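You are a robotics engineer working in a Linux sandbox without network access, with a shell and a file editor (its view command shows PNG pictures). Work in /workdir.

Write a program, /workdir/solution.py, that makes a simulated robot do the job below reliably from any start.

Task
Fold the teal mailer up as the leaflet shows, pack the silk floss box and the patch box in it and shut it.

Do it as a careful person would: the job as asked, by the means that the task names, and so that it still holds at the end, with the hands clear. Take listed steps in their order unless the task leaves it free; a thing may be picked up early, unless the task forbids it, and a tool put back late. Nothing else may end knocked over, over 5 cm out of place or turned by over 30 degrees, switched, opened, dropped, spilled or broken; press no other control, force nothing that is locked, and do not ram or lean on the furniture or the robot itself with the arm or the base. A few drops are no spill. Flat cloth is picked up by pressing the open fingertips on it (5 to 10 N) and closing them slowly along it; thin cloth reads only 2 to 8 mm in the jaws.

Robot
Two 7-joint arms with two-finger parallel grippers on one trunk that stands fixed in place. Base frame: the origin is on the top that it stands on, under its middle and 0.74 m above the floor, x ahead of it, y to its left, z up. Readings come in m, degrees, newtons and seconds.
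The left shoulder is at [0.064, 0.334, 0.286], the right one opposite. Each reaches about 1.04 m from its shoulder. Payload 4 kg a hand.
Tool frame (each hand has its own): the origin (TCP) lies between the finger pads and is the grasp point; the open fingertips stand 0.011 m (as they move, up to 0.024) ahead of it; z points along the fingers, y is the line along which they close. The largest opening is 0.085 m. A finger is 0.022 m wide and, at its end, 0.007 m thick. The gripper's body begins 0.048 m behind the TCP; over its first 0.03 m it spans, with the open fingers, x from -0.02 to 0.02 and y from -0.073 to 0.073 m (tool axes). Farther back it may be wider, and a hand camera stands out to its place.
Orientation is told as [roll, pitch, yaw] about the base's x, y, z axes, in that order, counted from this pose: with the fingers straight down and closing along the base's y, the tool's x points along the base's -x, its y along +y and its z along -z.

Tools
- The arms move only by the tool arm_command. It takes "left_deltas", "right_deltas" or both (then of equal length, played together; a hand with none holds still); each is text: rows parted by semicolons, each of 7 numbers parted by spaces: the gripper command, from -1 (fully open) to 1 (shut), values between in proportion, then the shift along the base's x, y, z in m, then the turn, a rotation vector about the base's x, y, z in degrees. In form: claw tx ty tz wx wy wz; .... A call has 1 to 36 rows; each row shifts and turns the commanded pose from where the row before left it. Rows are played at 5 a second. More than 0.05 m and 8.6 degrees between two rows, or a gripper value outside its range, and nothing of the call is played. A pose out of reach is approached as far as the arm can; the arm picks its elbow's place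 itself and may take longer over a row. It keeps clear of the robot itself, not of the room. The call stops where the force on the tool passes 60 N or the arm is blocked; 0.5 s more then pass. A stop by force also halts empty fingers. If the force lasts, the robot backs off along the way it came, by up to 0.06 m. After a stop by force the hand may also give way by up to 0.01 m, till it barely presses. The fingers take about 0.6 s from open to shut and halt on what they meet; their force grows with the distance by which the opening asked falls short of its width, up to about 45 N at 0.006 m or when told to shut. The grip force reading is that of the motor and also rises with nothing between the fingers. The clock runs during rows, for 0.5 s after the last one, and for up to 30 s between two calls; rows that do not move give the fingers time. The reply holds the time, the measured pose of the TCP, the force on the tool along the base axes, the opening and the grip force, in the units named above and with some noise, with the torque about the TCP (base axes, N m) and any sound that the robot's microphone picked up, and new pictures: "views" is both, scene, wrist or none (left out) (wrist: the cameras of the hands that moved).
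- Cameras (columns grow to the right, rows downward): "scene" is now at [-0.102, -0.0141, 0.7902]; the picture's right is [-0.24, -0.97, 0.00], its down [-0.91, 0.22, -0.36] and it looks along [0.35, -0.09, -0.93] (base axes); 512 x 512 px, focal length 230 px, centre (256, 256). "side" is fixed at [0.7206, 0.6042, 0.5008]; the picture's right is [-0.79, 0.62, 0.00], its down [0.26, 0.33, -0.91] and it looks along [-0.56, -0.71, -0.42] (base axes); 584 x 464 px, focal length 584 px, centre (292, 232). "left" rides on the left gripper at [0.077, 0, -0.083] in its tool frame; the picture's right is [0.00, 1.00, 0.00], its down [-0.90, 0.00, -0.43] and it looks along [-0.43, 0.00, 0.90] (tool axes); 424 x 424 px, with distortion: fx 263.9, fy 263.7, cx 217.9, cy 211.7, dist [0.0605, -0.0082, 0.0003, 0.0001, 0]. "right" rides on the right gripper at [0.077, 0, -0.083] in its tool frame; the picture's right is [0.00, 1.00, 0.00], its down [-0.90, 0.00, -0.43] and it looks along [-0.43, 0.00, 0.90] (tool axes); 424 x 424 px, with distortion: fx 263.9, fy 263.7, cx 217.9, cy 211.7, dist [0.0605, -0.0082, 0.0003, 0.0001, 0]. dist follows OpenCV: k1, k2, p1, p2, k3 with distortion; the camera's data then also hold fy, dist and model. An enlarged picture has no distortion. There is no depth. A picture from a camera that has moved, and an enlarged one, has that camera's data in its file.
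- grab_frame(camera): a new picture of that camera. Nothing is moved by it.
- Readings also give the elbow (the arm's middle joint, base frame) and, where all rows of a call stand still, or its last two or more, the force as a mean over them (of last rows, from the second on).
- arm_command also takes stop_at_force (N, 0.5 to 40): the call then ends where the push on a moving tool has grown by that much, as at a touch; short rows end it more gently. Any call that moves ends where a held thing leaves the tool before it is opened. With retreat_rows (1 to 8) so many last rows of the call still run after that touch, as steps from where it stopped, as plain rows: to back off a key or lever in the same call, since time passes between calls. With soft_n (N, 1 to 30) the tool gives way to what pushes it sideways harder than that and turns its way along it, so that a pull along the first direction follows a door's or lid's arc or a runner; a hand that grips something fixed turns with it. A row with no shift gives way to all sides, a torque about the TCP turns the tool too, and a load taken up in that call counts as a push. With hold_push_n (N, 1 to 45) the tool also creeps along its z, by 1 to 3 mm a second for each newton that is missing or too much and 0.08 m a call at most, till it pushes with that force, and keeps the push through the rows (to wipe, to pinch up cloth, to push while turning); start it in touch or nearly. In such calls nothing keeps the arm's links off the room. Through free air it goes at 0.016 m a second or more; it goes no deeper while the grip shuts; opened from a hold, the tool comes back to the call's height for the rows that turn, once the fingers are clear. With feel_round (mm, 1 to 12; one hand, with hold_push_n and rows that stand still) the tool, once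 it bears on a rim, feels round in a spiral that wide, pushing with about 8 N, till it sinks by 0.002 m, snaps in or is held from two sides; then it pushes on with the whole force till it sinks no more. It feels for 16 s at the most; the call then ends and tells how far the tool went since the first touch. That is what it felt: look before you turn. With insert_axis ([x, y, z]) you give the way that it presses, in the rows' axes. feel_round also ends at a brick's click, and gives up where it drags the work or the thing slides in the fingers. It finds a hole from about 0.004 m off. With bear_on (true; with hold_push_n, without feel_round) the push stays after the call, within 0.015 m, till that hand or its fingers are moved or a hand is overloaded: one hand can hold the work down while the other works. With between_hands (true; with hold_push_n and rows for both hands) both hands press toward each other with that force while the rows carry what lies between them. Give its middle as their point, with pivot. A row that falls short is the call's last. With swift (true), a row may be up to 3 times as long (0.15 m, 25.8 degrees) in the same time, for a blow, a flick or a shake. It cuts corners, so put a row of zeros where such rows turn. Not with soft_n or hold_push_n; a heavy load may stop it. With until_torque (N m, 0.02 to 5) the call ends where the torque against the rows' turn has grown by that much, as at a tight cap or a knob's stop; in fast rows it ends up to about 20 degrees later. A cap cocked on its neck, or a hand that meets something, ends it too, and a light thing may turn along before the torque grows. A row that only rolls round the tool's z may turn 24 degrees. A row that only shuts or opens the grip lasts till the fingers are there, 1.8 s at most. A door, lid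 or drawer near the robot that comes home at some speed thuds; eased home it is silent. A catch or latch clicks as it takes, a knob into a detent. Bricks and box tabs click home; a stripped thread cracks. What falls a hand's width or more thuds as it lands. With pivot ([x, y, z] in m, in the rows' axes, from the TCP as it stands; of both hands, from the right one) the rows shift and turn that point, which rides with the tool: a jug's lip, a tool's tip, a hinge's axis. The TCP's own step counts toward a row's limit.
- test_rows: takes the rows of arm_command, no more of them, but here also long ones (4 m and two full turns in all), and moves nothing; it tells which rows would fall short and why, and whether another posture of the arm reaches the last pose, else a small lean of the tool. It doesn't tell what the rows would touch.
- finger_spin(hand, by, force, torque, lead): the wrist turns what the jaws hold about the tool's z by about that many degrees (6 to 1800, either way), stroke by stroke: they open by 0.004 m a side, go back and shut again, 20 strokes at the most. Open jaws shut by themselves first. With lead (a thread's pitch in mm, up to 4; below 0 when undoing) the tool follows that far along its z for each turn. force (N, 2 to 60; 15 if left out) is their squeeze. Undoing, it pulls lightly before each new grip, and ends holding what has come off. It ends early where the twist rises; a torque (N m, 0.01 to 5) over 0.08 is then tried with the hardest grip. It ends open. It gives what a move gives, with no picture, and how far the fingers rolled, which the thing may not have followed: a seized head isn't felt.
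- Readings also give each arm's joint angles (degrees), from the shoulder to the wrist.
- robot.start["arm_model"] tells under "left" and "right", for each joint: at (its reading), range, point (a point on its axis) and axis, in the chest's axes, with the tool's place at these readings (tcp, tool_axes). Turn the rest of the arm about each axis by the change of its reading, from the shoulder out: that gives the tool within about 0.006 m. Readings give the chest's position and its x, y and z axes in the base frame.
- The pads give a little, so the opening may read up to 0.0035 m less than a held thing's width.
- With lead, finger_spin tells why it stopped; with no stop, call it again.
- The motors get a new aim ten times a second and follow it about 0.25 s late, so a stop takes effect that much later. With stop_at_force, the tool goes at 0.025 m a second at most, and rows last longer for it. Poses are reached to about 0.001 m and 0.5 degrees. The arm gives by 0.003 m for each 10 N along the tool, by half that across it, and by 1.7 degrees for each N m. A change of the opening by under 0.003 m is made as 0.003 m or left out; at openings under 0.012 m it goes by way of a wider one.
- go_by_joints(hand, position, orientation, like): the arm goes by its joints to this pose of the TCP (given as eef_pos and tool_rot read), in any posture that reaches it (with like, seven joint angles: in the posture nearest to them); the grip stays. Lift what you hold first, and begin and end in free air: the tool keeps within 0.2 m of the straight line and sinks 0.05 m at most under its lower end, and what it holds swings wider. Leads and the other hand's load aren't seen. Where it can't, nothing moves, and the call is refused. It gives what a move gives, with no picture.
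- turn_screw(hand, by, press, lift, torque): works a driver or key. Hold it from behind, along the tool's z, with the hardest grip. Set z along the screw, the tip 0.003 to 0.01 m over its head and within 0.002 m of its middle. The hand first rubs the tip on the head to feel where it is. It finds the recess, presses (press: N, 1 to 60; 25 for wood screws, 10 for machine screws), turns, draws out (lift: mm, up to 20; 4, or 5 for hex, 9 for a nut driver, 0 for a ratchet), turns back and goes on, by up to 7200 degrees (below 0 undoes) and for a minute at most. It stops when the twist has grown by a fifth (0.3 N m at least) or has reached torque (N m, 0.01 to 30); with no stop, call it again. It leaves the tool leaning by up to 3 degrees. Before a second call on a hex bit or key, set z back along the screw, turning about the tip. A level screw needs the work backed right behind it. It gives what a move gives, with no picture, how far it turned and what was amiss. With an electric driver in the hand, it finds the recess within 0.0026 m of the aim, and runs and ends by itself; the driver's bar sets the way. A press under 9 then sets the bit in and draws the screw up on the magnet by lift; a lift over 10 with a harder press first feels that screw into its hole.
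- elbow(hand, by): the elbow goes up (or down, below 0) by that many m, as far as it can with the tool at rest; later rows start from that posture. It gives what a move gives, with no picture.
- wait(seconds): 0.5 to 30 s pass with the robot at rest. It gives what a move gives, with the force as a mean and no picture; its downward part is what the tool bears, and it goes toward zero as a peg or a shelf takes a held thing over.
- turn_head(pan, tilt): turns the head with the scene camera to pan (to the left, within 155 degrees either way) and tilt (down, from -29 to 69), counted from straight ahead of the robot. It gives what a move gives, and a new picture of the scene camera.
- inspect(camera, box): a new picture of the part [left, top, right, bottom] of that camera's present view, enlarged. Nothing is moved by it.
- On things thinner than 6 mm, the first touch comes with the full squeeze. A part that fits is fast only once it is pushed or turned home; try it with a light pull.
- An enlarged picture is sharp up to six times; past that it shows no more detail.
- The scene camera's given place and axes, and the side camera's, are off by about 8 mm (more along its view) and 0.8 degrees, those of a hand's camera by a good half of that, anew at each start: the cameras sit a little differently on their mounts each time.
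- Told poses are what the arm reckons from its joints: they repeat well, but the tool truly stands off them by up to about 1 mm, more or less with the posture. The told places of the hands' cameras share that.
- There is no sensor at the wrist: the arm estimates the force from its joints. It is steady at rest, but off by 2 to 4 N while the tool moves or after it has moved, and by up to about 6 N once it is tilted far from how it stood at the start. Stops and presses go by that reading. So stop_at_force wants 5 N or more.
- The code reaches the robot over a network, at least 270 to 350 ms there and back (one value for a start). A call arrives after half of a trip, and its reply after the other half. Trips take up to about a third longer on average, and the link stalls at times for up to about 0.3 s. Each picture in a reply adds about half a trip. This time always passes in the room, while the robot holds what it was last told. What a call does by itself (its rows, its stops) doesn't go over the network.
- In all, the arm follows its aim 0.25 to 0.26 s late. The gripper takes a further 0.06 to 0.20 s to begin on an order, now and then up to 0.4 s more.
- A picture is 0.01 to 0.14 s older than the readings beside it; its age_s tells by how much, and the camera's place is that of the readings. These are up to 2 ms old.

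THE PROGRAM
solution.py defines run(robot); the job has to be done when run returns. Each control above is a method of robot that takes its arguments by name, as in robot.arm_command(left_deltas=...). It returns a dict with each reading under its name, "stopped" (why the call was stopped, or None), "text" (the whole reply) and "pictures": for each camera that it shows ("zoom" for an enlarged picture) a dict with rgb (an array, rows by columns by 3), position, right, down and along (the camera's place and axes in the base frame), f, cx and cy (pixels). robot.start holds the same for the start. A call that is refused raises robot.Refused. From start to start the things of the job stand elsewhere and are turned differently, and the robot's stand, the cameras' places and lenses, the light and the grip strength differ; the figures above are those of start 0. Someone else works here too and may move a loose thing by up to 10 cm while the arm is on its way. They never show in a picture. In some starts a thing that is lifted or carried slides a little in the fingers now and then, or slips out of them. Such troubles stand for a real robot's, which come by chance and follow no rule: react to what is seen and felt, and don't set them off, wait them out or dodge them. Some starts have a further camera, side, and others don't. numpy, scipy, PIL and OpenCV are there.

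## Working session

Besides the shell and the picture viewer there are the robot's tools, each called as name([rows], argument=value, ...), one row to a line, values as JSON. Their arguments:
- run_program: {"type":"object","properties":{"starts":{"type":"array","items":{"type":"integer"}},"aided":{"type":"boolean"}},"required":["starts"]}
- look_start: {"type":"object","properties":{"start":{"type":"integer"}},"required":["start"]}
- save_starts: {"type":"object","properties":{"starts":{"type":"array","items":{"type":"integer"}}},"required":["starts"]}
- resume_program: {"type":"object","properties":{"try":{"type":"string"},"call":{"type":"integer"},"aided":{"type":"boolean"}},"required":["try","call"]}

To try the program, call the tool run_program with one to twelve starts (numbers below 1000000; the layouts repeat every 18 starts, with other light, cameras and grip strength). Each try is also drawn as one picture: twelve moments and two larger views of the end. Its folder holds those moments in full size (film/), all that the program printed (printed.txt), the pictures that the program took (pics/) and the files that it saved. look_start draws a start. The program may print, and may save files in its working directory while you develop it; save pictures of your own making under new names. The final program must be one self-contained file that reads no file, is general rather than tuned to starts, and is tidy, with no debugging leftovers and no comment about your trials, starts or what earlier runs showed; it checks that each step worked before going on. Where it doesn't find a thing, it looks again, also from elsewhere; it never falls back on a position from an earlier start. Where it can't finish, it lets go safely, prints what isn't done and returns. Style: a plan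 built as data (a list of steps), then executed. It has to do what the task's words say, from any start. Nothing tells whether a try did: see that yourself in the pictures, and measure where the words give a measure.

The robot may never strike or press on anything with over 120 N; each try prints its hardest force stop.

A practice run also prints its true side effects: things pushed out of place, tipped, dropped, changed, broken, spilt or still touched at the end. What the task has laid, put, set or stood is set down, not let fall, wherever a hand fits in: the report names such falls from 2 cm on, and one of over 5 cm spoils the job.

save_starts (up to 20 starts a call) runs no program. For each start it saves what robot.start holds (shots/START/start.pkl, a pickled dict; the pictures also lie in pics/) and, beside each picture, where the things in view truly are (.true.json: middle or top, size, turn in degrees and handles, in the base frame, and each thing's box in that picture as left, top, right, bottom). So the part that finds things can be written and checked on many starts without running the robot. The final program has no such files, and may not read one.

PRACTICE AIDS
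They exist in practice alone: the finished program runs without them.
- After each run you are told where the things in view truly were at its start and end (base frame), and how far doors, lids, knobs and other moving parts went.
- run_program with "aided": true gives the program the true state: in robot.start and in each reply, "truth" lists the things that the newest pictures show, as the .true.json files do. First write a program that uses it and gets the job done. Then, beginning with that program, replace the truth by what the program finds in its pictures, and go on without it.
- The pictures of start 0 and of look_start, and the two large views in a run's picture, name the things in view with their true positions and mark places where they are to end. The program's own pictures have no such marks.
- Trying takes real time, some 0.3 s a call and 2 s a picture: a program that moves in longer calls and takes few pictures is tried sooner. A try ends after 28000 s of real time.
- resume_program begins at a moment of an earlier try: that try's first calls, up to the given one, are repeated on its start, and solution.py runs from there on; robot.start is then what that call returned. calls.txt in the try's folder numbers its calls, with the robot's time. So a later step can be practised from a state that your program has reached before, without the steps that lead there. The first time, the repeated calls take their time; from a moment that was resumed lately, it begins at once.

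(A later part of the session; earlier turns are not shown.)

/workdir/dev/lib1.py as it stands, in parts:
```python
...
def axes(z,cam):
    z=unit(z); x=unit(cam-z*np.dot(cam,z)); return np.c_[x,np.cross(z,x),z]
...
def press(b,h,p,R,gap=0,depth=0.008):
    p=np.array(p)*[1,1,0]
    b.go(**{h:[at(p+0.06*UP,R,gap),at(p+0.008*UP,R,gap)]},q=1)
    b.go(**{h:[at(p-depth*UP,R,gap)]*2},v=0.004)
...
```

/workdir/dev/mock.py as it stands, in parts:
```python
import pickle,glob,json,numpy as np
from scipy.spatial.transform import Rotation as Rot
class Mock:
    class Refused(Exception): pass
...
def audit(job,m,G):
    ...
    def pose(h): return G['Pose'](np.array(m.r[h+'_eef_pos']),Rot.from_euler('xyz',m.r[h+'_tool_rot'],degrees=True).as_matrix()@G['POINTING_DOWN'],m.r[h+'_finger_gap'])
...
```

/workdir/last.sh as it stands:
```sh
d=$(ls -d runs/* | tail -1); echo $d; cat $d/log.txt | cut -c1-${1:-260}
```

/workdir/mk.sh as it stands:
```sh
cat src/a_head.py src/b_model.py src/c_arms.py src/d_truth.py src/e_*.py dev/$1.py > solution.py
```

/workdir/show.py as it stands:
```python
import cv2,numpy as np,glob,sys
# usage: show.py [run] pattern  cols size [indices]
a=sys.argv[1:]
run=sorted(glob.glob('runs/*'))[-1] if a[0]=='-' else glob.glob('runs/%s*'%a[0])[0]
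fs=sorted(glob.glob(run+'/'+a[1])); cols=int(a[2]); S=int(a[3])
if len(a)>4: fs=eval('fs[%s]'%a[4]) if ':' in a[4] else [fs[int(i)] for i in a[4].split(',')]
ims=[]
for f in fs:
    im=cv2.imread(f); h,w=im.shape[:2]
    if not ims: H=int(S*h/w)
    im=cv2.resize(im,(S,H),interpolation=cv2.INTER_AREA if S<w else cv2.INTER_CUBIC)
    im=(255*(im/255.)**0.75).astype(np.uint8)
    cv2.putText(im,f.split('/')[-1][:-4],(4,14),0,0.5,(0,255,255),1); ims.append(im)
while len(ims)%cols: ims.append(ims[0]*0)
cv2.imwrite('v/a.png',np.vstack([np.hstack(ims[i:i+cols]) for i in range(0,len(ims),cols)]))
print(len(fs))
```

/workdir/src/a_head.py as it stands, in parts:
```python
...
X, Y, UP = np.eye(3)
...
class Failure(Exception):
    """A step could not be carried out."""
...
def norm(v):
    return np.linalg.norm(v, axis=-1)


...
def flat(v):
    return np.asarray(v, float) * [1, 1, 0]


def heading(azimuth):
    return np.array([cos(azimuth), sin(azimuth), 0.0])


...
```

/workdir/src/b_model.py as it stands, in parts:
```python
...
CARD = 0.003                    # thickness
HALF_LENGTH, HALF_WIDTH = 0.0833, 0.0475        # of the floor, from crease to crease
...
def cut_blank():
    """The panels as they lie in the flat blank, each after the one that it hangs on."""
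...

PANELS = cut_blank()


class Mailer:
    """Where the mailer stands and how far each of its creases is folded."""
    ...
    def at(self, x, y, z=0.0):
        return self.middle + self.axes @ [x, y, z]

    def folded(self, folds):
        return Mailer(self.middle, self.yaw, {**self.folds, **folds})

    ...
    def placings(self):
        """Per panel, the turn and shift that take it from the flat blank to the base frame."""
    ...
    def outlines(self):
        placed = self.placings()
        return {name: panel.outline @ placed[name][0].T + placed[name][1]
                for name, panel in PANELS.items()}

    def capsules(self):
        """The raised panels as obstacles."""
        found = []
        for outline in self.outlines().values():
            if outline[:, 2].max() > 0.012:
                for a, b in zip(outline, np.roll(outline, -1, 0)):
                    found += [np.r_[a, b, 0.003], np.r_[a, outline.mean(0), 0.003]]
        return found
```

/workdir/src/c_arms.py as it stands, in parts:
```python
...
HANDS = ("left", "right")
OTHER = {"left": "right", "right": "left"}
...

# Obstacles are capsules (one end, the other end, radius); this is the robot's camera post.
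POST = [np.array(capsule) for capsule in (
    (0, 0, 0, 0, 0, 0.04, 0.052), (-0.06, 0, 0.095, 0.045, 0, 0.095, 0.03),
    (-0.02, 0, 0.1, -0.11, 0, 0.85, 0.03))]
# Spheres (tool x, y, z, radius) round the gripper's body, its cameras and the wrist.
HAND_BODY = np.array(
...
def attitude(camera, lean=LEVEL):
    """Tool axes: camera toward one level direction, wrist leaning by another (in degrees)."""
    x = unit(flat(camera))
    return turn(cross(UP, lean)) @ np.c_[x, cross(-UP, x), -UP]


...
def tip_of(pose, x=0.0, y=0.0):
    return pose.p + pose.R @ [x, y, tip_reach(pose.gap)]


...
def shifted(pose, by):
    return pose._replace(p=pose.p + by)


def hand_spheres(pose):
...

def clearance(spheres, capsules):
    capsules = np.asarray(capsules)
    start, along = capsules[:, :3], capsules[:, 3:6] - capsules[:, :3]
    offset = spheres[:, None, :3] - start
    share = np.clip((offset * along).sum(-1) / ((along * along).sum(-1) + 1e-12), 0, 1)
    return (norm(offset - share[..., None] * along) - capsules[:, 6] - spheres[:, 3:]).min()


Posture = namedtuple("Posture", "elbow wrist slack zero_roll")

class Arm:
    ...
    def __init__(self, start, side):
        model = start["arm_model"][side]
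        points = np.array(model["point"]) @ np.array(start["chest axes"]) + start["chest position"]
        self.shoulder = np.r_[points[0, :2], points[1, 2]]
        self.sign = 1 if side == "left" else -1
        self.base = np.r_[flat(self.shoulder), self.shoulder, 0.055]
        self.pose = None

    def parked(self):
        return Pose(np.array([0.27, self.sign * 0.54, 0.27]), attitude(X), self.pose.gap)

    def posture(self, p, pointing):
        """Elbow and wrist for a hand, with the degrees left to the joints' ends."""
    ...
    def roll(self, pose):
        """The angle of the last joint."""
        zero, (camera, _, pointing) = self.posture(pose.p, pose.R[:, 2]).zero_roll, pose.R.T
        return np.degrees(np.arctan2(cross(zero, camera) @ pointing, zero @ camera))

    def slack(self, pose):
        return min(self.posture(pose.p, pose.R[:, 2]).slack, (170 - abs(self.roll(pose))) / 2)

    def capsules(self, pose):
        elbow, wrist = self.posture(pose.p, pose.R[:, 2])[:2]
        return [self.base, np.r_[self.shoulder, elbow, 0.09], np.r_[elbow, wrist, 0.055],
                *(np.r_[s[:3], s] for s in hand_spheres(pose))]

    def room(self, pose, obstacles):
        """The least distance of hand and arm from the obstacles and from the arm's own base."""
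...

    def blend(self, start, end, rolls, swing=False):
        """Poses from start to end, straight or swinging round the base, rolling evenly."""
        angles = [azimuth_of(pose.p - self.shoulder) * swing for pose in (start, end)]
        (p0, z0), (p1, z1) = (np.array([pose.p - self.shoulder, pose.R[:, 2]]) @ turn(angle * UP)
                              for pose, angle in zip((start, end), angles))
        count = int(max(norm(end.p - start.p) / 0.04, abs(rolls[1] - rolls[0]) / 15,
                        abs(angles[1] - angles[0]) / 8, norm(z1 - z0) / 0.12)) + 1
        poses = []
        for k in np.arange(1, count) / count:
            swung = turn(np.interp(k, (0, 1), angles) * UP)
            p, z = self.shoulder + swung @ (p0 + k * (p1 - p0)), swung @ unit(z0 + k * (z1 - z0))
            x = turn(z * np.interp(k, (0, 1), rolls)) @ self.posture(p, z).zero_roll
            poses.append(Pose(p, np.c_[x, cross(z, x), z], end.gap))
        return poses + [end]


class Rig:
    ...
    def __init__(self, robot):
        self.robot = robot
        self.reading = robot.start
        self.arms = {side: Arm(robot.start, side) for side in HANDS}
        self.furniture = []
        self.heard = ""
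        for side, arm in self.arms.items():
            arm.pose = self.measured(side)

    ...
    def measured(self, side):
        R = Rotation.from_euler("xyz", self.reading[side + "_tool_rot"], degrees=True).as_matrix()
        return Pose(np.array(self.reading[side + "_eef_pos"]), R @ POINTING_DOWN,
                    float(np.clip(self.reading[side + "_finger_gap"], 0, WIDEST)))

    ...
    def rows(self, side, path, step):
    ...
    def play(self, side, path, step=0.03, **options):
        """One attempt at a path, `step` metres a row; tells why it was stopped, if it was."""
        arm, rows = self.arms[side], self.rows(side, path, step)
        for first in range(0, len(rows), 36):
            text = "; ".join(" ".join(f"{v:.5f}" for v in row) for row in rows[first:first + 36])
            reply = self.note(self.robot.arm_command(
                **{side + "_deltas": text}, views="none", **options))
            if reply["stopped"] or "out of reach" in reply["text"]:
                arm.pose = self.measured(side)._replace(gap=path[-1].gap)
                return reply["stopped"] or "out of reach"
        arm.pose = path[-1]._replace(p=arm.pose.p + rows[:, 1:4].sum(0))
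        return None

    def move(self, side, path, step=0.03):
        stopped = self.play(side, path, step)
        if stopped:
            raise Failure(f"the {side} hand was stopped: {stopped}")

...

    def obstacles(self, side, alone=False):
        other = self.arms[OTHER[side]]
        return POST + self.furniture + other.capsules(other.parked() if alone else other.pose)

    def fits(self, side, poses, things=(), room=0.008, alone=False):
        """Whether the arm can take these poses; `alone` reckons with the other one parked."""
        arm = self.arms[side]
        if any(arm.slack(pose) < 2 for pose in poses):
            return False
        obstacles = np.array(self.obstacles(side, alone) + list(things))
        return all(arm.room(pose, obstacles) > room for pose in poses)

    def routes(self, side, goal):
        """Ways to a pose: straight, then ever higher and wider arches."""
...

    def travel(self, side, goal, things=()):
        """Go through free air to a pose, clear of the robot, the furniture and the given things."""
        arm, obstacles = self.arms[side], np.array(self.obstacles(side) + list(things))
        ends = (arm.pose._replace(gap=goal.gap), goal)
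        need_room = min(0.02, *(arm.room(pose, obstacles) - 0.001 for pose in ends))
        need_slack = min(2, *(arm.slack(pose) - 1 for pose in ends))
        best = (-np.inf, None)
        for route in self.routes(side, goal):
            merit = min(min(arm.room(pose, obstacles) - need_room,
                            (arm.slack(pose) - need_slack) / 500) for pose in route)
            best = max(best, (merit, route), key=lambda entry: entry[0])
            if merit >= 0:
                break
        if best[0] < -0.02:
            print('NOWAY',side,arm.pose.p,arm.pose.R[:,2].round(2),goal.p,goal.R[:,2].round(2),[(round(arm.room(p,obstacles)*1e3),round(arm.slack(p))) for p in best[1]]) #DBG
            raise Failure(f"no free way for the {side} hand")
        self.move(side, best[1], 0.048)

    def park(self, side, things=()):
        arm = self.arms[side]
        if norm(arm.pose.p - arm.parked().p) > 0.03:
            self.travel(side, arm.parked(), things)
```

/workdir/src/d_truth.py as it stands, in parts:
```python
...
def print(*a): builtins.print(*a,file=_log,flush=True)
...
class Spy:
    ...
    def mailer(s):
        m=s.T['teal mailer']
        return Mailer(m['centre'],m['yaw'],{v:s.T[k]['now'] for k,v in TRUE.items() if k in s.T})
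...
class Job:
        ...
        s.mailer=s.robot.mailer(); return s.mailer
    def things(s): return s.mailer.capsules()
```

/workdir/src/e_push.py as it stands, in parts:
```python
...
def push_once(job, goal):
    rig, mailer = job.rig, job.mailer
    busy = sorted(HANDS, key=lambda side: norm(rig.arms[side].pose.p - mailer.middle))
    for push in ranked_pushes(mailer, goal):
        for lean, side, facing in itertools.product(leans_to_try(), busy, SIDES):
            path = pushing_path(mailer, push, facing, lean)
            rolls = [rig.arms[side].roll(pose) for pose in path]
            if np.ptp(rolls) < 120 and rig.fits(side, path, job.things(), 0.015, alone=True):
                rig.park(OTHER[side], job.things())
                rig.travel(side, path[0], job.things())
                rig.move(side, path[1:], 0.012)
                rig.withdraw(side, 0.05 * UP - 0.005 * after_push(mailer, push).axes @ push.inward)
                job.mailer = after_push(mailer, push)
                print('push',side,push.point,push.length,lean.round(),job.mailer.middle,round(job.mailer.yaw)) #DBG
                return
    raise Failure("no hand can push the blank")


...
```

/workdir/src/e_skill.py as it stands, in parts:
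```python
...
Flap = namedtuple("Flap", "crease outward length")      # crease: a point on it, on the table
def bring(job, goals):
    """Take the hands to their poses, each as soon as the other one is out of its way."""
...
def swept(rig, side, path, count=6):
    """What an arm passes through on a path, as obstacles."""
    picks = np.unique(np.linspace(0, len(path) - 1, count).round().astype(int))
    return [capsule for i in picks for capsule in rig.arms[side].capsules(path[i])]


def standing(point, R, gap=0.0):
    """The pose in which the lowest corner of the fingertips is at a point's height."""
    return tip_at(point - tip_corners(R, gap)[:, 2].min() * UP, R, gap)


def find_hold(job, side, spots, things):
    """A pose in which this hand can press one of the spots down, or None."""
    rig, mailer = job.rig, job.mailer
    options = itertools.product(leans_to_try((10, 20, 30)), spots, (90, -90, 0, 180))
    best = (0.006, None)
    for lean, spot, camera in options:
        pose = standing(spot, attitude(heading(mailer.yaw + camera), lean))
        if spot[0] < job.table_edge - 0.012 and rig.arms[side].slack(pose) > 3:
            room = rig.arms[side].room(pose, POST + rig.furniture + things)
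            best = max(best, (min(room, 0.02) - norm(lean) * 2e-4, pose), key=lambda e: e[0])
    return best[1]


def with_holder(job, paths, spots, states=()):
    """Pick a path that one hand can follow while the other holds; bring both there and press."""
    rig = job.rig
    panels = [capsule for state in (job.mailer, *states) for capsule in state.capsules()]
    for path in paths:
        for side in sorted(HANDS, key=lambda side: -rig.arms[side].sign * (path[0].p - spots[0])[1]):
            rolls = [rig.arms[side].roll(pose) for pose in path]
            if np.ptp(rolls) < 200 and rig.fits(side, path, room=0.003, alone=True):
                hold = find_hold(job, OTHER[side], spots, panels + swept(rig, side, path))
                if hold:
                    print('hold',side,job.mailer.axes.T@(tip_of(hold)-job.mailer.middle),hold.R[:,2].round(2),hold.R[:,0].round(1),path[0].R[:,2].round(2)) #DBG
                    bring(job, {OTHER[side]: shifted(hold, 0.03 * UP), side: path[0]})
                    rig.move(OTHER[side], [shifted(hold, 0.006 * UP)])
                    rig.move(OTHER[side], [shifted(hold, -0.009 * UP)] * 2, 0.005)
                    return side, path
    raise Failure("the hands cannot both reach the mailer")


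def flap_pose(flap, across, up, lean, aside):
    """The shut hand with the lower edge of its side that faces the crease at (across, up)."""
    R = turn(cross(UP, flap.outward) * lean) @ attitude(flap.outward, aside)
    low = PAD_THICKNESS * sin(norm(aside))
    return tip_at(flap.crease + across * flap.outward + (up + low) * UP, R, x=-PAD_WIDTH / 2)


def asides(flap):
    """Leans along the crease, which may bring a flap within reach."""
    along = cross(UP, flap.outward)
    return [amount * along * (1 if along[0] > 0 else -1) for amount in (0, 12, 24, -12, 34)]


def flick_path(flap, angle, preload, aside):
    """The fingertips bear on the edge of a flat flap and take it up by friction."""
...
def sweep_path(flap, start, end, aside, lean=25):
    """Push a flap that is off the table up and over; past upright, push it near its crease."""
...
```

View /workdir/v/a.png

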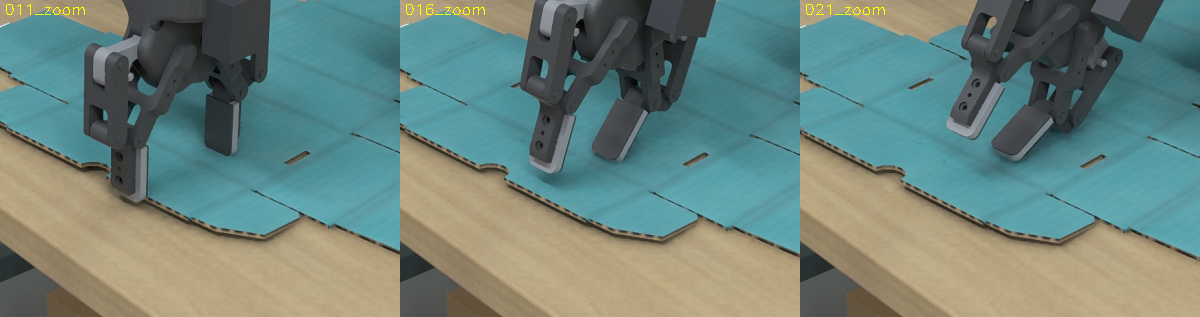

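```bash
cd /workdir && sh mk.sh e6
```

```text
(no output)
```

run_program(starts=[9], aided=true)

```text
start 9: the program crashed; ended at 61 s after 16 calls; force stops 0; side effects: none; picture: runs/027_start9/film.png
truly, at the start (base frame, m): teal mailer middle [0.107, 0.148, 0.002], turned -175.0 degrees; silk floss box middle [0.166, -0.272, 0.008], turned -117.0 degrees; teal mailer inside top [0.107, 0.144, 0.003], turned -175.0 degrees; patch box middle [0.184, 0.39, 0.008], turned -107.0 degrees; teal mailer left inner wall middle [0.281, 0.162, 0.002], turned to -0.0 degrees (shut 90.0, open 0.0); teal mailer left wall top middle [0.25, 0.159, 0.002], turned to -0.0 degrees (shut 90.0, open 0.0); teal mailer left back ear middle [0.213, 0.082, 0.002], turned to 0.0 degrees (shut 90.0, open 0.0); teal mailer left outer wall middle [0.219, 0.157, 0.002], turned to -0.0 degrees (shut 90.0, open 0.0); teal mailer left lid wing middle [0.211, 0.006, 0.002], turned to 0.0 degrees (shut 90.0, open 0.0); teal mailer left front ear middle [0.201, 0.23, 0.002], turned to -0.0 degrees (shut 90.0, open 0.0); teal mailer back wall middle [0.113, 0.072, 0.002], turned to -0.0 degrees (shut 90.0, open 0.0)
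truly, at the end (base frame, m): teal mailer middle [0.117, 0.127, 0.002], turned -150.0 degrees; silk floss box middle [0.166, -0.272, 0.008], turned -117.0 degrees; teal mailer inside top [0.119, 0.124, 0.003], turned -150.0 degrees; patch box middle [0.184, 0.39, 0.008], turned -107.0 degrees; teal mailer left wall top middle [0.241, 0.199, 0.002], turned to -0.1 degrees (shut 90.0, open 0.0); teal mailer left inner wall middle [0.268, 0.215, 0.002], turned to 0.1 degrees (shut 90.0, open 0.0); teal mailer left outer wall middle [0.214, 0.183, 0.002], turned to -0.0 degrees (shut 90.0, open 0.0); teal mailer left front ear middle [0.167, 0.242, 0.002], turned to 0.0 degrees (shut 90.0, open 0.0); teal mailer left back ear middle [0.241, 0.113, 0.002], turned to 0.0 degrees (shut 90.0, open 0.0); teal mailer front wall middle [0.079, 0.193, 0.002], turned to 0.0 degrees (shut 90.0, open 0.0); teal mailer back wall middle [0.155, 0.061, 0.002], turned to -0.0 degrees (shut 90.0, open 0.0); teal mailer left lid wing middle [0.272, 0.043, 0.002], turned to 0.0 degrees (shut 90.0, open 0.0); teal mailer lid middle [0.192, -0.003, 0.002], turned to 0.0 degrees (shut 90.0, open 0.0); teal mailer right front ear middle [-0.007, 0.141, 0.002], turned to 0.0 degrees (shut 90.0, open 0.0); teal mailer right outer wall middle [0.02, 0.071, 0.002], turned to 0.0 degrees (shut 90.0, open 0.0); teal mailer right back ear middle [0.067, 0.012, 0.002], turned to 0.1 degrees (shut 90.0, open 0.0)
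truly, parts that move: teal mailer left inner wall turns from 90 (shut) to 0 (open) degrees: -0 at the start, -0 to 0.2 on the way, 0.1 at the end; teal mailer left wall top turns from 90 (shut) to 0 (open) degrees: -0 at the start, -0.1 to -0 on the way, -0.1 at the end; teal mailer left back ear turns from 90 (shut) to 0 (open) degrees: 0 at the start, 0 to 0 on the way, 0 at the end; teal mailer left outer wall turns from 90 (shut) to 0 (open) degrees: -0 at the start, -0 to -0 on the way, -0 at the end; teal mailer left lid wing turns from 90 (shut) to 0 (open) degrees: 0 at the start, 0 to 0 on the way, 0 at the end; teal mailer left front ear turns from 90 (shut) to 0 (open) degrees: -0 at the start, -0 to -0 on the way, 0 at the end; teal mailer back wall turns from 90 (shut) to 0 (open) degrees: -0 at the start, -0 to -0 on the way, -0 at the end; teal mailer front wall turns from 90 (shut) to 0 (open) degrees: 0 at the start, 0 to 0.1 on the way, 0 at the end
Traceback (most recent call last):
  File "solution.py", line 733, in run
    side=flick(job,flap,28,0.004,[m.at(0,0.02),m.at(s*0.04,0.02)]); let_go(job,OTHER[side])
  File "solution.py", line 684, in flick
    side, path = with_holder(
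                 ~~~~~~~~~~~^
  File "solution.py", line 651, in with_holder
    bring(job, {OTHER[side]: shifted(hold, 0.03 * UP), side: path[0]})
    ~~~~~^^^^^^^^^^^^^^^^^^^^^^^^^^^^^^^^^^^^^^^^^^^^^^^^^^^^^^^^^^^^^
  File "solution.py", line 613, in bring
    rig.travel(side, goals[side], things)
    ~~~~~~~~~~^^^^^^^^^^^^^^^^^^^^^^^^^^^
  File "solution.py", line 426, in travel
    self.move(side, best[1], 0.048)
    ~~~~~~~~~^^^^^^^^^^^^^^^^^^^^^^
  File "solution.py", line 370, in move
    raise Failure(f"the {side} hand was stopped: {stopped}")
<run_path>.Failure: the left hand was stopped: out of reach
```

```bash
cd /workdir && sh last.sh; python3 show.py - 'pics/*zoom.png' 3 400
```

```text
runs/027_start9
[0 0s] slide:  | [0.107, 0.148, 0.002] -175  
push right [-0.03   -0.1035  0.    ] 0.08 [32.  0.  0.] [0.1349 0.0979 0.    ] 170
[5 21s] slide:  | [0.12, 0.1, 0.002] 174  
push right [-0.16    0.0434  0.    ] 0.12 [0. 0. 0.] [0.1041 0.144  0.    ] -160
[8 33s] slide:  | [0.088, 0.14, 0.002] -160  
push right [0.067 0.215 0.   ] 0.12 [18.  0.  0.] [0.1066 0.1371 0.    ] -134
[11 44s] slide:  | [0.102, 0.159, 0.002] -138  
push right [-0.1227 -0.0487  0.    ] 0.08 [32.  0.  0.] [0.1362 0.1367 0.    ] -155
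hold right [0.     0.02   0.0021] [-0.12  0.12 -0.98] [ 0.5 -0.9 -0.2] [-0.18 -0.1  -0.98]
   ! 16 ['left hand out of reach, approached as far as the arm can: row 12 (row 12: joint 4 at its end (1 is at the shoulder); short by 0.039 m and 7.0 degrees)']
1
```

```bash
cd /workdir && cat > /tmp/t1.py <<'E'
import sys,time,os; sys.path.insert(0,'/workdir/dev'); os.chdir('/tmp')
from mock import *
for f in 'a_head b_model c_arms d_truth e_push e_skill'.split(): exec(open(f'/workdir/src/{f}.py').read())
P=builtins.print
m=Mock(9); job=Job(m); rig=job.rig; job.table_edge=0.29; rep=audit(job,m,globals())
for h in HANDS: rig.arms[h].pose=rig.arms[h].pose._replace(gap=0)
rig.park('left')
job.mailer=q=Mailer([0.117,0.127,0],-150); job.look=lambda:job.mailer
old=rig.move
def mv(side,path,step=0.03):
    a=rig.arms[side]
    if len(path)>4:
      for p in path: P(side,p.p,p.R[:,2].round(2),round(a.roll(p)),round(a.slack(p)),round(a.room(p,rig.obstacles(side)),3))
    old(side,path,step)
rig.move=mv
flap=Flap(q.at(0,HALF_WIDTH),q.y,0.198); s=1 if q.x[0]>0 else -1
side,path=with_holder(job, (flick_path(flap, 28, 0.004, aside) for aside in asides(flap)), [q.at(0,0.02),q.at(s*0.04,0.02)])
E
python3 /tmp/t1.py; cat /tmp/log.txt
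```

```text
left [0.27 0.54 0.27] [ 0.  0. -1.] 45 32 0.198
left [0.2583 0.5039 0.2575] [-0.01  0.01 -1.  ] 41 26 0.165
left [0.2467 0.4678 0.245 ] [-0.02  0.02 -1.  ] 37 21 0.134
left [0.235  0.4317 0.2325] [-0.03  0.03 -1.  ] 33 16 0.103
left [0.2233 0.3956 0.22  ] [-0.04  0.04 -1.  ] 29 11 0.075
left [0.2117 0.3595 0.2075] [-0.05  0.05 -1.  ] 25 8 0.051
left [0.2    0.3234 0.195 ] [-0.06  0.06 -1.  ] 21 5 0.036
left [0.1883 0.2872 0.1825] [-0.07  0.07 -0.99] 17 3 0.03
left [0.1767 0.2511 0.17  ] [-0.08  0.08 -0.99] 13 3 0.036
left [0.165  0.215  0.1575] [-0.09  0.09 -0.99] 9 4 0.051
left [0.1533 0.1789 0.145 ] [-0.1   0.1  -0.99] 5 6 0.074
left [0.1416 0.1428 0.1325] [-0.11  0.11 -0.99] 1 9 0.102
left [0.13   0.1067 0.12  ] [-0.12  0.12 -0.98] -3 13 0.083
left [0.13   0.1067 0.088 ] [-0.12  0.12 -0.98] -1 11 0.063
left [0.13   0.1067 0.0559] [-0.12  0.12 -0.98] 0 9 0.048
right [0.4404 0.0682 0.2802] [-0.01 -0.01 -1.  ] -119 25 0.113
right [0.4281 0.0568 0.2651] [-0.02 -0.01 -1.  ] -104 33 0.111
right [0.4157 0.0454 0.2501] [-0.03 -0.02 -1.  ] -90 40 0.114
right [0.4034 0.0339 0.2351] [-0.05 -0.03 -1.  ] -75 43 0.11
right [0.3911 0.0225 0.22  ] [-0.06 -0.03 -1.  ] -60 46 0.108
right [0.3788 0.0111 0.205 ] [-0.07 -0.04 -1.  ] -46 49 0.11
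right [ 0.3665 -0.0003  0.19  ] [-0.08 -0.05 -1.  ] -31 52 0.102
right [ 0.3542 -0.0117  0.1749] [-0.09 -0.05 -0.99] -16 50 0.09
right [ 0.3418 -0.0231  0.1599] [-0.1  -0.06 -0.99] -2 46 0.082
right [ 0.3295 -0.0345  0.1449] [-0.11 -0.07 -0.99] 13 43 0.078
right [ 0.3172 -0.0459  0.1298] [-0.12 -0.07 -0.99] 28 39 0.08
right [ 0.3049 -0.0574  0.1148] [-0.14 -0.08 -0.99] 42 36 0.085
right [ 0.2926 -0.0688  0.0998] [-0.15 -0.08 -0.99] 57 32 0.077
right [ 0.2802 -0.0802  0.0847] [-0.16 -0.09 -0.98] 72 29 0.074
right [ 0.2679 -0.0916  0.0697] [-0.17 -0.1  -0.98] 87 26 0.072
right [ 0.2556 -0.103   0.0547] [-0.18 -0.1  -0.98] 101 23 0.068
hold right [0.     0.02   0.0021] [-0.12  0.12 -0.98] [ 0.5 -0.9 -0.2] [-0.18 -0.1  -0.98]
```

```bash
cd /workdir && python3 - <<'E'
p='src/c_arms.py'; s=open(p).read()
old=s[s.index("    def travel(self"):s.index("    def park(self")]
new='''    def travel(self, side, goal, things=()):
        """Go through free air to a pose, clear of the robot, the furniture and the given things."""
        arm, obstacles = self.arms[side], np.array(self.obstacles(side) + list(things))

        def margin(pose):
            return min(arm.room(pose, obstacles), arm.slack(pose) / 450)

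        ends = [(pose.p, margin(pose) - 0.002) for pose in (arm.pose._replace(gap=goal.gap), goal)]
        best = (-np.inf, None)
        for route in self.routes(side, goal):
            merit = np.inf
            for pose in route:
                wanted = min(0.025, *(had + 0.1 * norm(pose.p - p) for p, had in ends))
                merit = min(merit, margin(pose) - wanted)
                if merit <= best[0]:
                    break
            best = max(best, (merit, route), key=lambda entry: entry[0])
            if merit >= 0:
                break
        if best[0] < 0: print('TIGHT',side,round(best[0],4),arm.pose.p,goal.p) #DBG
        if best[0] < -0.02:
            print('NOWAY',side,arm.pose.p,arm.pose.R[:,2].round(2),goal.p,goal.R[:,2].round(2),[(round(arm.room(p,obstacles)*1e3),round(arm.slack(p))) for p in best[1]]) #DBG
            raise Failure(f"no free way for the {side} hand")
        self.move(side, best[1], 0.048)

'''
s=s.replace(old,new)
old=s[s.index("            if reply[\"stopped\"] or \"out of reach\""):s.index("    def move(self")]
new='''            if reply["stopped"]:
                break
        short = "out of reach" in reply["text"] and norm(self.measured(side).p - path[-1].p) > 0.004
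        if reply["stopped"] or short:
            arm.pose = self.measured(side)._replace(gap=path[-1].gap)
            return reply["stopped"] or "out of reach"
        arm.pose = path[-1]._replace(p=arm.pose.p + rows[:, 1:4].sum(0))
        return None

'''
s=s.replace(old,new)
open(p,'w').write(s)
p='src/e_skill.py'; s=open(p).read()
old=s[s.index("def with_holder"):s.index("def flap_pose")]
new='''def pair_up(job, paths, spots, states):
    """A path that one hand can follow while the other one holds: (hand, path, hold) or None."""
    rig = job.rig
    panels = [capsule for state in states for capsule in state.capsules()]
    for path in paths:
        for side in sorted(HANDS, key=lambda side: -rig.arms[side].sign * (path[0].p - spots[0])[1]):
            rolls = [rig.arms[side].roll(pose) for pose in path]
            if np.ptp(rolls) < 200 and rig.fits(side, path, room=0.003, alone=True):
                hold = find_hold(job, OTHER[side], spots, panels + swept(rig, side, path))
                if hold:
                    return side, path, hold
    return None


def with_holder(job, paths, spots, states=()):
    """Pick a path that one hand can follow while the other holds; bring both there and press."""
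    rig = job.rig
    found = pair_up(job, paths, spots, (job.mailer, *states))
    if not found:
        raise Failure("the hands cannot both reach the mailer")
    side, path, hold = found
    print('hold',side,job.mailer.axes.T@(tip_of(hold)-job.mailer.middle),hold.R[:,2].round(2),hold.R[:,0].round(1),path[0].R[:,2].round(2)) #DBG
    bring(job, {OTHER[side]: shifted(hold, 0.03 * UP), side: path[0]})
    rig.move(OTHER[side], [shifted(hold, 0.006 * UP)])
    rig.move(OTHER[side], [shifted(hold, -0.009 * UP)] * 2, 0.005)
    return side, path


'''
s=s.replace(old,new)
open(p,'w').write(s)
E
cat > /tmp/t3.py <<'E'
import sys,time,os; sys.path.insert(0,'/workdir/dev'); os.chdir('/tmp')
from mock import *
for f in 'a_head b_model c_arms d_truth e_push e_skill'.split(): exec(open(f'/workdir/src/{f}.py').read())
P=builtins.print
m=Mock(9); job=Job(m); rig=job.rig; job.table_edge=0.29
for h in HANDS: rig.arms[h].pose=rig.arms[h].pose._replace(gap=0)
fixed=POST+[a.base for a in rig.arms.values()]
def ok(q):
    job.mailer=q; s=1 if q.x[0]>0 else -1
    states=[q.folded({'back':a}) for a in (15,35,60,90,120,150)]
    pts=np.vstack([np.linspace(a,b,5) for st in states for k,o in st.outlines().items() if o[:,2].max()>0.004 for a,b in zip(o,np.roll(o,-1,0))])
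    if clearance(np.c_[pts,0*pts[:,0]],fixed)<0.008: return 'p'
    if max(o[:,0].max() for o in q.outlines().values())>0.345: return 'L'
    flap=Flap(q.at(0,HALF_WIDTH),q.y,0.198)
    a=pair_up(job,(flick_path(flap, 28, 0.004, aside) for aside in asides(flap)),[q.at(0,0.02),q.at(0,-0.02),q.at(0,-0.06)],[q])
    flap=Flap(q.at(s*0.015,HALF_WIDTH),q.y,0.198)
    b=pair_up(job,(sweep_path(flap,10,150,a) for a in asides(flap)),[q.at(s*0.128,0),q.at(s*0.175,0)],states[2:])
    return '#' if a and b else 'f' if b else 's' if a else '.'
t=time.time()
ys=np.arange(-0.24,0.01,0.04); 
for x in (0.08,0.11,0.14,0.17,0.2):
    P('x',x,' | '.join(''.join(ok(Mailer([x,y,0],az-90)) for y in ys) for az in (20,35,50,65,80,95)))
P(time.time()-t)
E
python3 /tmp/t3.py
```

```text
x 0.08 ppppppp | ppppppp | ppppppp | ppppppp | ppppppp | ppppppp
x 0.11 ppppppp | ppppppp | ppppppp | ppppppp | ppppppp | ppppppp
x 0.14 ppLpppp | ppppppp | ppppppp | ppppppp | ppppppp | ppppppp
x 0.17 ppLLLpp | ppLLppp | ppLLppp | ppLLppp | ppLpppp | ppppppp
x 0.2 ppLLLpp | pLLLLLp | pLLLLLL | ppLLLLL | pLLLLLp | pLLpppL
1.4559953212738037
```

```bash
cd /workdir && cat > /tmp/t2.py <<'E'
import sys,time,os; sys.path.insert(0,'/workdir/dev'); os.chdir('/tmp')
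from mock import *
for n in range(18):
    m=Mock(n); T={t['name']:t for t in m.start['truth']}
    print(n,*[(k,T[k].get('centre'),T[k].get('yaw'),T[k].get('size')) for k in T if 'teal' not in k and k not in('silk floss box','patch box')])
E
python3 /tmp/t2.py; cat dev/tab.py | head -30; ls v
```

```text
0
1
2
3 ('ribbon reel', [0.59, -0.279, 0.531], -90.0, [0.08, 0.08, 0.022]) ('mailer leaflet', [0.485, -0.28, 0.133], -90.0, [0.42, 0.193, 0.265]) ('bead pot', [0.573, 0.09, 0.031], -83.0, [0.046, 0.044, 0.061]) ('sequin pot', [0.568, 0.21, 0.031], -104.0, [0.046, 0.044, 0.061])
4
5 ('mailer leaflet', [0.489, 0.185, 0.133], -88.0, [0.42, 0.193, 0.265]) ('ribbon reel', [0.59, 0.221, 0.531], -90.0, [0.08, 0.08, 0.022]) ('carded pouch', [0.531, -0.281, 0.009], -91.0, [0.198, 0.128, 0.017])
6
7 ('ribbon reel', [0.59, -0.179, 0.531], -90.0, [0.08, 0.08, 0.022]) ('mailer leaflet', [0.507, -0.281, 0.133], -88.0, [0.42, 0.193, 0.265]) ('bead pot', [0.573, 0.19, 0.031], -83.0, [0.046, 0.044, 0.061])
8 ('mailer leaflet', [0.47, 0.185, 0.133], -76.0, [0.42, 0.193, 0.265]) ('ribbon reel', [0.59, 0.479, 0.531], -91.0, [0.08, 0.08, 0.022]) ('bead pot', [0.573, 0.49, 0.031], -83.0, [0.046, 0.044, 0.061])
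9
10
11
12 ('mailer leaflet', [0.521, -0.097, 0.133], -93.0, [0.42, 0.193, 0.265]) ('ribbon reel', [0.59, -0.271, 0.531], -96.0, [0.08, 0.08, 0.022]) ('carded pouch', [0.531, -0.581, 0.009], -91.0, [0.198, 0.128, 0.017]) ('bead pot', [0.573, 0.29, 0.031], -83.0, [0.046, 0.044, 0.061])
13
14 ('mailer leaflet', [0.511, -0.187, 0.133], -88.0, [0.42, 0.193, 0.265]) ('ribbon reel', [0.59, 0.482, 0.531], -86.0, [0.08, 0.08, 0.022]) ('bead pot', [0.573, 0.29, 0.031], -83.0, [0.046, 0.044, 0.061]) ('sequin pot', [0.568, 0.41, 0.031], -104.0, [0.046, 0.044, 0.061])
15 ('mailer leaflet', [0.453, -0.246, 0.133], -109.0, [0.42, 0.193, 0.265]) ('bead pot', [0.573, 0.09, 0.031], -83.0, [0.046, 0.044, 0.061]) ('ribbon reel', [0.59, 0.079, 0.531], -91.0, [0.08, 0.08, 0.022]) ('sequin pot', [0.568, 0.21, 0.031], -104.0, [0.046, 0.044, 0.061])
16
17 ('mailer leaflet', [0.521, -0.078, 0.133], -89.0, [0.42, 0.193, 0.265]) ('carded pouch', [0.531, -0.681, 0.009], -91.0, [0.198, 0.128, 0.017]) ('ribbon reel', [0.59, -0.179, 0.531], -90.0, [0.08, 0.08, 0.022]) ('bead pot', [0.573, 0.19, 0.031], -83.0, [0.046, 0.044, 0.061])
import pickle,numpy as np,cv2,json,glob
S=170; ims=[]
gx,gy=np.meshgrid(np.arange(0.8,-0.6,-1/S),np.arange(0.95,-0.95,-1/S),indexing='ij')
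P=np.stack([gx,gy,0*gx],-1)
for s in range(18):
    p=pickle.load(open(f'shots/{s}/start.pkl','rb'))['pictures']['scene']
    d=P-p['position']; z=d@p['along']; u=p['cx']+p['f']*(d@p['right'])/z; v=p['cy']+p['f']*(d@p['down'])/z
    im=cv2.remap(p['rgb'],u.astype('f'),v.astype('f'),cv2.INTER_LINEAR)[...,::-1].copy()
    for x in(0.3,0,-0.3): cv2.line(im,(0,int((0.8-x)*S)),(999,int((0.8-x)*S)),(0,255,255),1)
    for y in(0.6,0,-0.6): cv2.line(im,(int((0.95-y)*S),0),(int((0.95-y)*S),999),(0,255,255),1)
    cv2.putText(im,str(s),(3,15),0,0.6,(0,0,255),2); ims.append(im)
ims+=[ims[0]*0]*2
cv2.imwrite('v/a.png',np.vstack([np.hstack(ims[i:i+5]) for i in range(0,20,5)]))
p=json.load(open('runs/016_start4/pics/009_zoom.json'))
def bp(u,v):
    r=np.array(p['along'])+np.array(p['right'])*(u-p['cx'])/p['f']+np.array(p['down'])*(v-p['cy'])/p['f']; o=np.array(p['position']); return (o-r*o[1]/r[1]).round(3)
print([k for k in p]); 
try: print([bp(*x) for x in((482,150),(507,2),(493,2),(521,2),(515,130),(463,205),(463,240),(425,178))])
except Exception as e: print(e,p)
for s in(3,15):
  for f in glob.glob(f'shots/{s}/pics/*scene*.true.json'):
    print([t for t in json.load(open(f))['things'] if 'leaf' in t['name']])
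a.png
m0.png
m1.png
m2.png
s0.png
s1.png
s2.png
top0.png
top1.png
top2.png
```

View /workdir/runs/016_start4/pics/009_zoom.png

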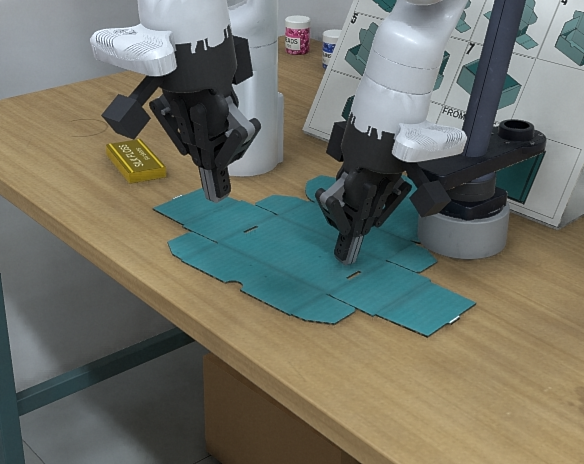

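View /workdir/start0/pics/000_side.png

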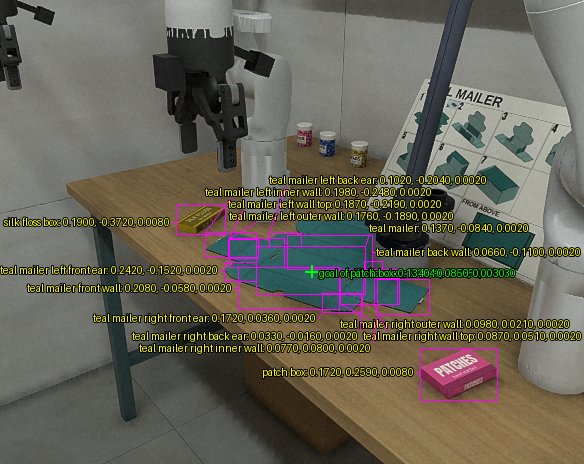

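```bash
cd /workdir && python3 - <<'E'
p='src/a_head.py'; s=open(p).read()
s=s.replace("from scipy.spatial.transform import Rotation\n","from scipy.spatial.distance import cdist\nfrom scipy.spatial.transform import Rotation\n")
s=s.rstrip()+'''


def rod(start, end, radius):
    """Obstacles are rows of spheres (x, y, z, radius); these fill a rod with round ends."""
    count = int(norm(np.subtract(end, start)) / max(0.6 * radius, 0.008)) + 2
    return np.c_[np.linspace(start, end, count), np.full(count, radius)]


def joined(*obstacles):
    return np.vstack([np.zeros((0, 4)), *obstacles])


def clearance(some, others):
    gaps = cdist(some[:, :3], others[:, :3]) - some[:, 3:] - others[:, 3]
    return gaps.min(initial=1.0)


'''
open(p,'w').write(s)

p='src/b_model.py'; s=open(p).read()
s=s.replace('''PANELS = cut_blank()
''','''def fill(outline):
    """Small spheres along an outline and over the area inside it."""
    rim = joined(*(rod(a, b, 0.002) for a, b in zip(outline, np.roll(outline, -1, 0))))
    contour = np.float32(outline[:, :2] * 1000)
    grid = itertools.product(*(np.arange(v.min() + 0.007, v.max(), 0.012) for v in outline.T[:2]))
    return joined(rim, *([x, y, CARD / 2, 0.002] for x, y in grid
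                         if cv2.pointPolygonTest(contour, (x * 1000, y * 1000), True) > 3))


PANELS = cut_blank()
PANEL_SPHERES = {name: fill(panel.outline) for name, panel in PANELS.items()}
''')
s=s[:s.index("    def capsules(self):")]+'''    def spheres(self, names=PANELS):
        """The raised parts of these panels, as obstacles."""
        placed = self.placings()
        cloud = joined(*(np.c_[PANEL_SPHERES[name][:, :3] @ placed[name][0].T + placed[name][1],
                               PANEL_SPHERES[name][:, 3]] for name in names))
        return cloud[cloud[:, 2] > 0.007]


'''
open(p,'w').write(s)

p='src/c_arms.py'; s=open(p).read()
a=s.index("# Obstacles are capsules"); b=s.index("# Spheres (tool x")
s=s[:a]+'''# The post that carries the scene camera: its foot, its bracket and its pole.
POST = joined(rod((0, 0, 0), (0, 0, 0.03), 0.05), rod((-0.06, 0, 0.1), (0.045, 0, 0.1), 0.025),
              rod((-0.02, 0, 0.1), (-0.11, 0, 0.85), 0.028))
'''+s[b:]
a=s.index("def clearance(spheres"); b=s.index("Posture = namedtuple")
s=s[:a]+s[b:]
s=s.replace("self.base = np.r_[flat(self.shoulder), self.shoulder, 0.055]","self.base = rod(flat(self.shoulder), self.shoulder, 0.052)")
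a=s.index("    def capsules(self, pose):"); b=s.index("    def blend(self")
s=s[:a]+'''    def links(self, pose):
        elbow, wrist = self.posture(pose.p, pose.R[:, 2])[:2]
        return joined(rod(self.shoulder, elbow, 0.07), rod(elbow, wrist, 0.055))

    def spheres(self, pose):
        return joined(self.base, self.links(pose), hand_spheres(pose))

    def room(self, pose, obstacles):
        """The least distance of hand and arm from the obstacles and from the arm's own base."""
        hand = hand_spheres(pose)
        return min(clearance(joined(hand, self.links(pose)), obstacles), clearance(hand, self.base),
                   (hand[6:, 2] - hand[6:, 3]).min())

'''+s[b:]
s=s.replace("self.furniture = []","self.furniture = joined()")
s=s.replace('''    def obstacles(self, side, alone=False):
        other = self.arms[OTHER[side]]
        return POST + self.furniture + other.capsules(other.parked() if alone else other.pose)
''','''    def obstacles(self, side, *things, alone=False):
        other = self.arms[OTHER[side]]
        return joined(POST, self.furniture, other.spheres(other.parked() if alone else other.pose),
                      *things)
''')
s=s.replace("def fits(self, side, poses, things=(), room=0.008, alone=False):","def fits(self, side, poses, *things, room=0.008, alone=False):")
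s=s.replace("obstacles = np.array(self.obstacles(side, alone) + list(things))","obstacles = self.obstacles(side, *things, alone=alone)")
s=s.replace("def travel(self, side, goal, things=()):","def travel(self, side, goal, *things):")
s=s.replace("np.array(self.obstacles(side) + list(things))","self.obstacles(side, *things)")
s=s.replace("def park(self, side, things=()):","def park(self, side, *things):").replace("self.travel(side, arm.parked(), things)","self.travel(side, arm.parked(), *things)")
open(p,'w').write(s)

p='src/d_truth.py'; s=open(p).read()
s=s.replace("s.mailer.capsules()","s.mailer.spheres()")
open(p,'w').write(s)
p='src/e_push.py'; s=open(p).read()
s=s.replace("job.things(), 0.015, alone=True","job.things(), room=0.015, alone=True")
open(p,'w').write(s)

p='src/e_skill.py'; s=open(p).read()
s=s.replace("    return [capsule for i in picks for capsule in rig.arms[side].capsules(path[i])]","    return joined(*(rig.arms[side].spheres(path[i]) for i in picks))")
a=s.index("def find_hold"); b=s.index("def pair_up")
s=s[:a]+'''def find_hold(job, side, spots, things, gap=0.0):
    """A pose in which this hand can press one of the spots down, or None."""
    arm, obstacles = job.rig.arms[side], joined(POST, job.rig.furniture, things)
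    best = (0.004, None)
    for amount in (0, 10, 20, 30, 38, 46):
        azimuths = np.linspace(0, 360, 1 + amount // 2, endpoint=False)
        for azimuth, spot, camera in itertools.product(azimuths, spots, (90, -90, 0, 180)):
            R = attitude(heading(job.mailer.yaw + camera), amount * heading(azimuth))
            pose = standing(spot, R, gap)
            if spot[0] < job.table_edge - 0.01 and arm.slack(pose) > 4:
                room = min(arm.room(pose, obstacles), 0.018)
                best = max(best, (room - amount * 1e-4 * (room > 0.01), pose), key=lambda e: e[0])
        if best[0] > 0.012:
            break
    return best[1]


'''+s[b:]
s=s.replace("panels = [capsule for state in states for capsule in state.capsules()]","panels = joined(*(state.spheres() for state in states))")
s=s.replace("panels + swept(rig, side, path))","joined(panels, swept(rig, side, path)))")
open(p,'w').write(s)
E
cat > /tmp/t3.py <<'E'
import sys,time,os; sys.path.insert(0,'/workdir/dev'); os.chdir('/tmp')
from mock import *
for f in 'a_head b_model c_arms d_truth e_push e_skill'.split(): exec(open(f'/workdir/src/{f}.py').read())
P=builtins.print
m=Mock(9); job=Job(m); rig=job.rig; job.table_edge=0.28
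for h in HANDS: rig.arms[h].pose=rig.arms[h].pose._replace(gap=0)
fixed=joined(POST,*[a.base for a in rig.arms.values()])
END=int(sys.argv[1])
def ok(q):
    job.mailer=q; s=1 if q.x[0]>0 else -1
    states=[q.folded({'back':a}) for a in np.linspace(10,END,8)]
    if clearance(joined(*[st.spheres() for st in states]),fixed)<0.0: return 'p'
    L=max(o[:,0].max() for o in q.outlines().values())>0.39
    if L: return 'L'
    flap=Flap(q.at(0,HALF_WIDTH),q.y,0.198)
    a=pair_up(job,(flick_path(flap, 28, 0.004, aside) for aside in asides(flap)[:4]),[q.at(0,0.02),q.at(0,-0.03)],[q])
    flap=Flap(q.at(0,HALF_WIDTH),q.y,0.198)
    b=pair_up(job,(sweep_path(flap,10,END,a) for a in asides(flap)[:3]),[q.at(0,-0.038),q.at(s*0.07,-0.038),q.at(s*0.12,-0.035),q.at(s*0.17,-0.03)],states[-3:])
    return '#' if a and b else 'f' if b else 's' if a else '.'
t=time.time()
ys=np.arange(-0.2,0.09,0.04); P(ys)
for x in (0.15,0.17,0.19):
    P('x',x,' | '.join(''.join(ok(Mailer([x,y,0],az-90)) for y in ys) for az in (30,50,70,90,110)))
P(time.time()-t)
E
(python3 /tmp/t3.py 137 > /tmp/o1 &  python3 /tmp/t3.py 115 > /tmp/o2; wait); cat /tmp/o1 /tmp/o2
```

```text
[-0.2  -0.16 -0.12 -0.08 -0.04  0.    0.04  0.08]
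x 0.15 p##ppp## | ###ppp## | ##ppppp# | pppppppp | pppppppp
x 0.17 LLLLLLLL | ####p### | ###ppp## | #ppppppp | pppppppp
x 0.19 LLLLLLLL | LLLLLLLL | LLLLLpLL | LLLLLpLL | ppppppLp
13.424720764160156
[-0.2  -0.16 -0.12 -0.08 -0.04  0.    0.04  0.08]
x 0.15 ######## | ###p#### | ##ppp### | pppppp.p | pppppppp
x 0.17 LLLLLLLL | ######## | ###pp### | #pppppfp | pppppppp
x 0.19 LLLLLLLL | LLLLLLLL | LLLLLLLL | LLppLpLL | ppppppLp
14.317238807678223
```

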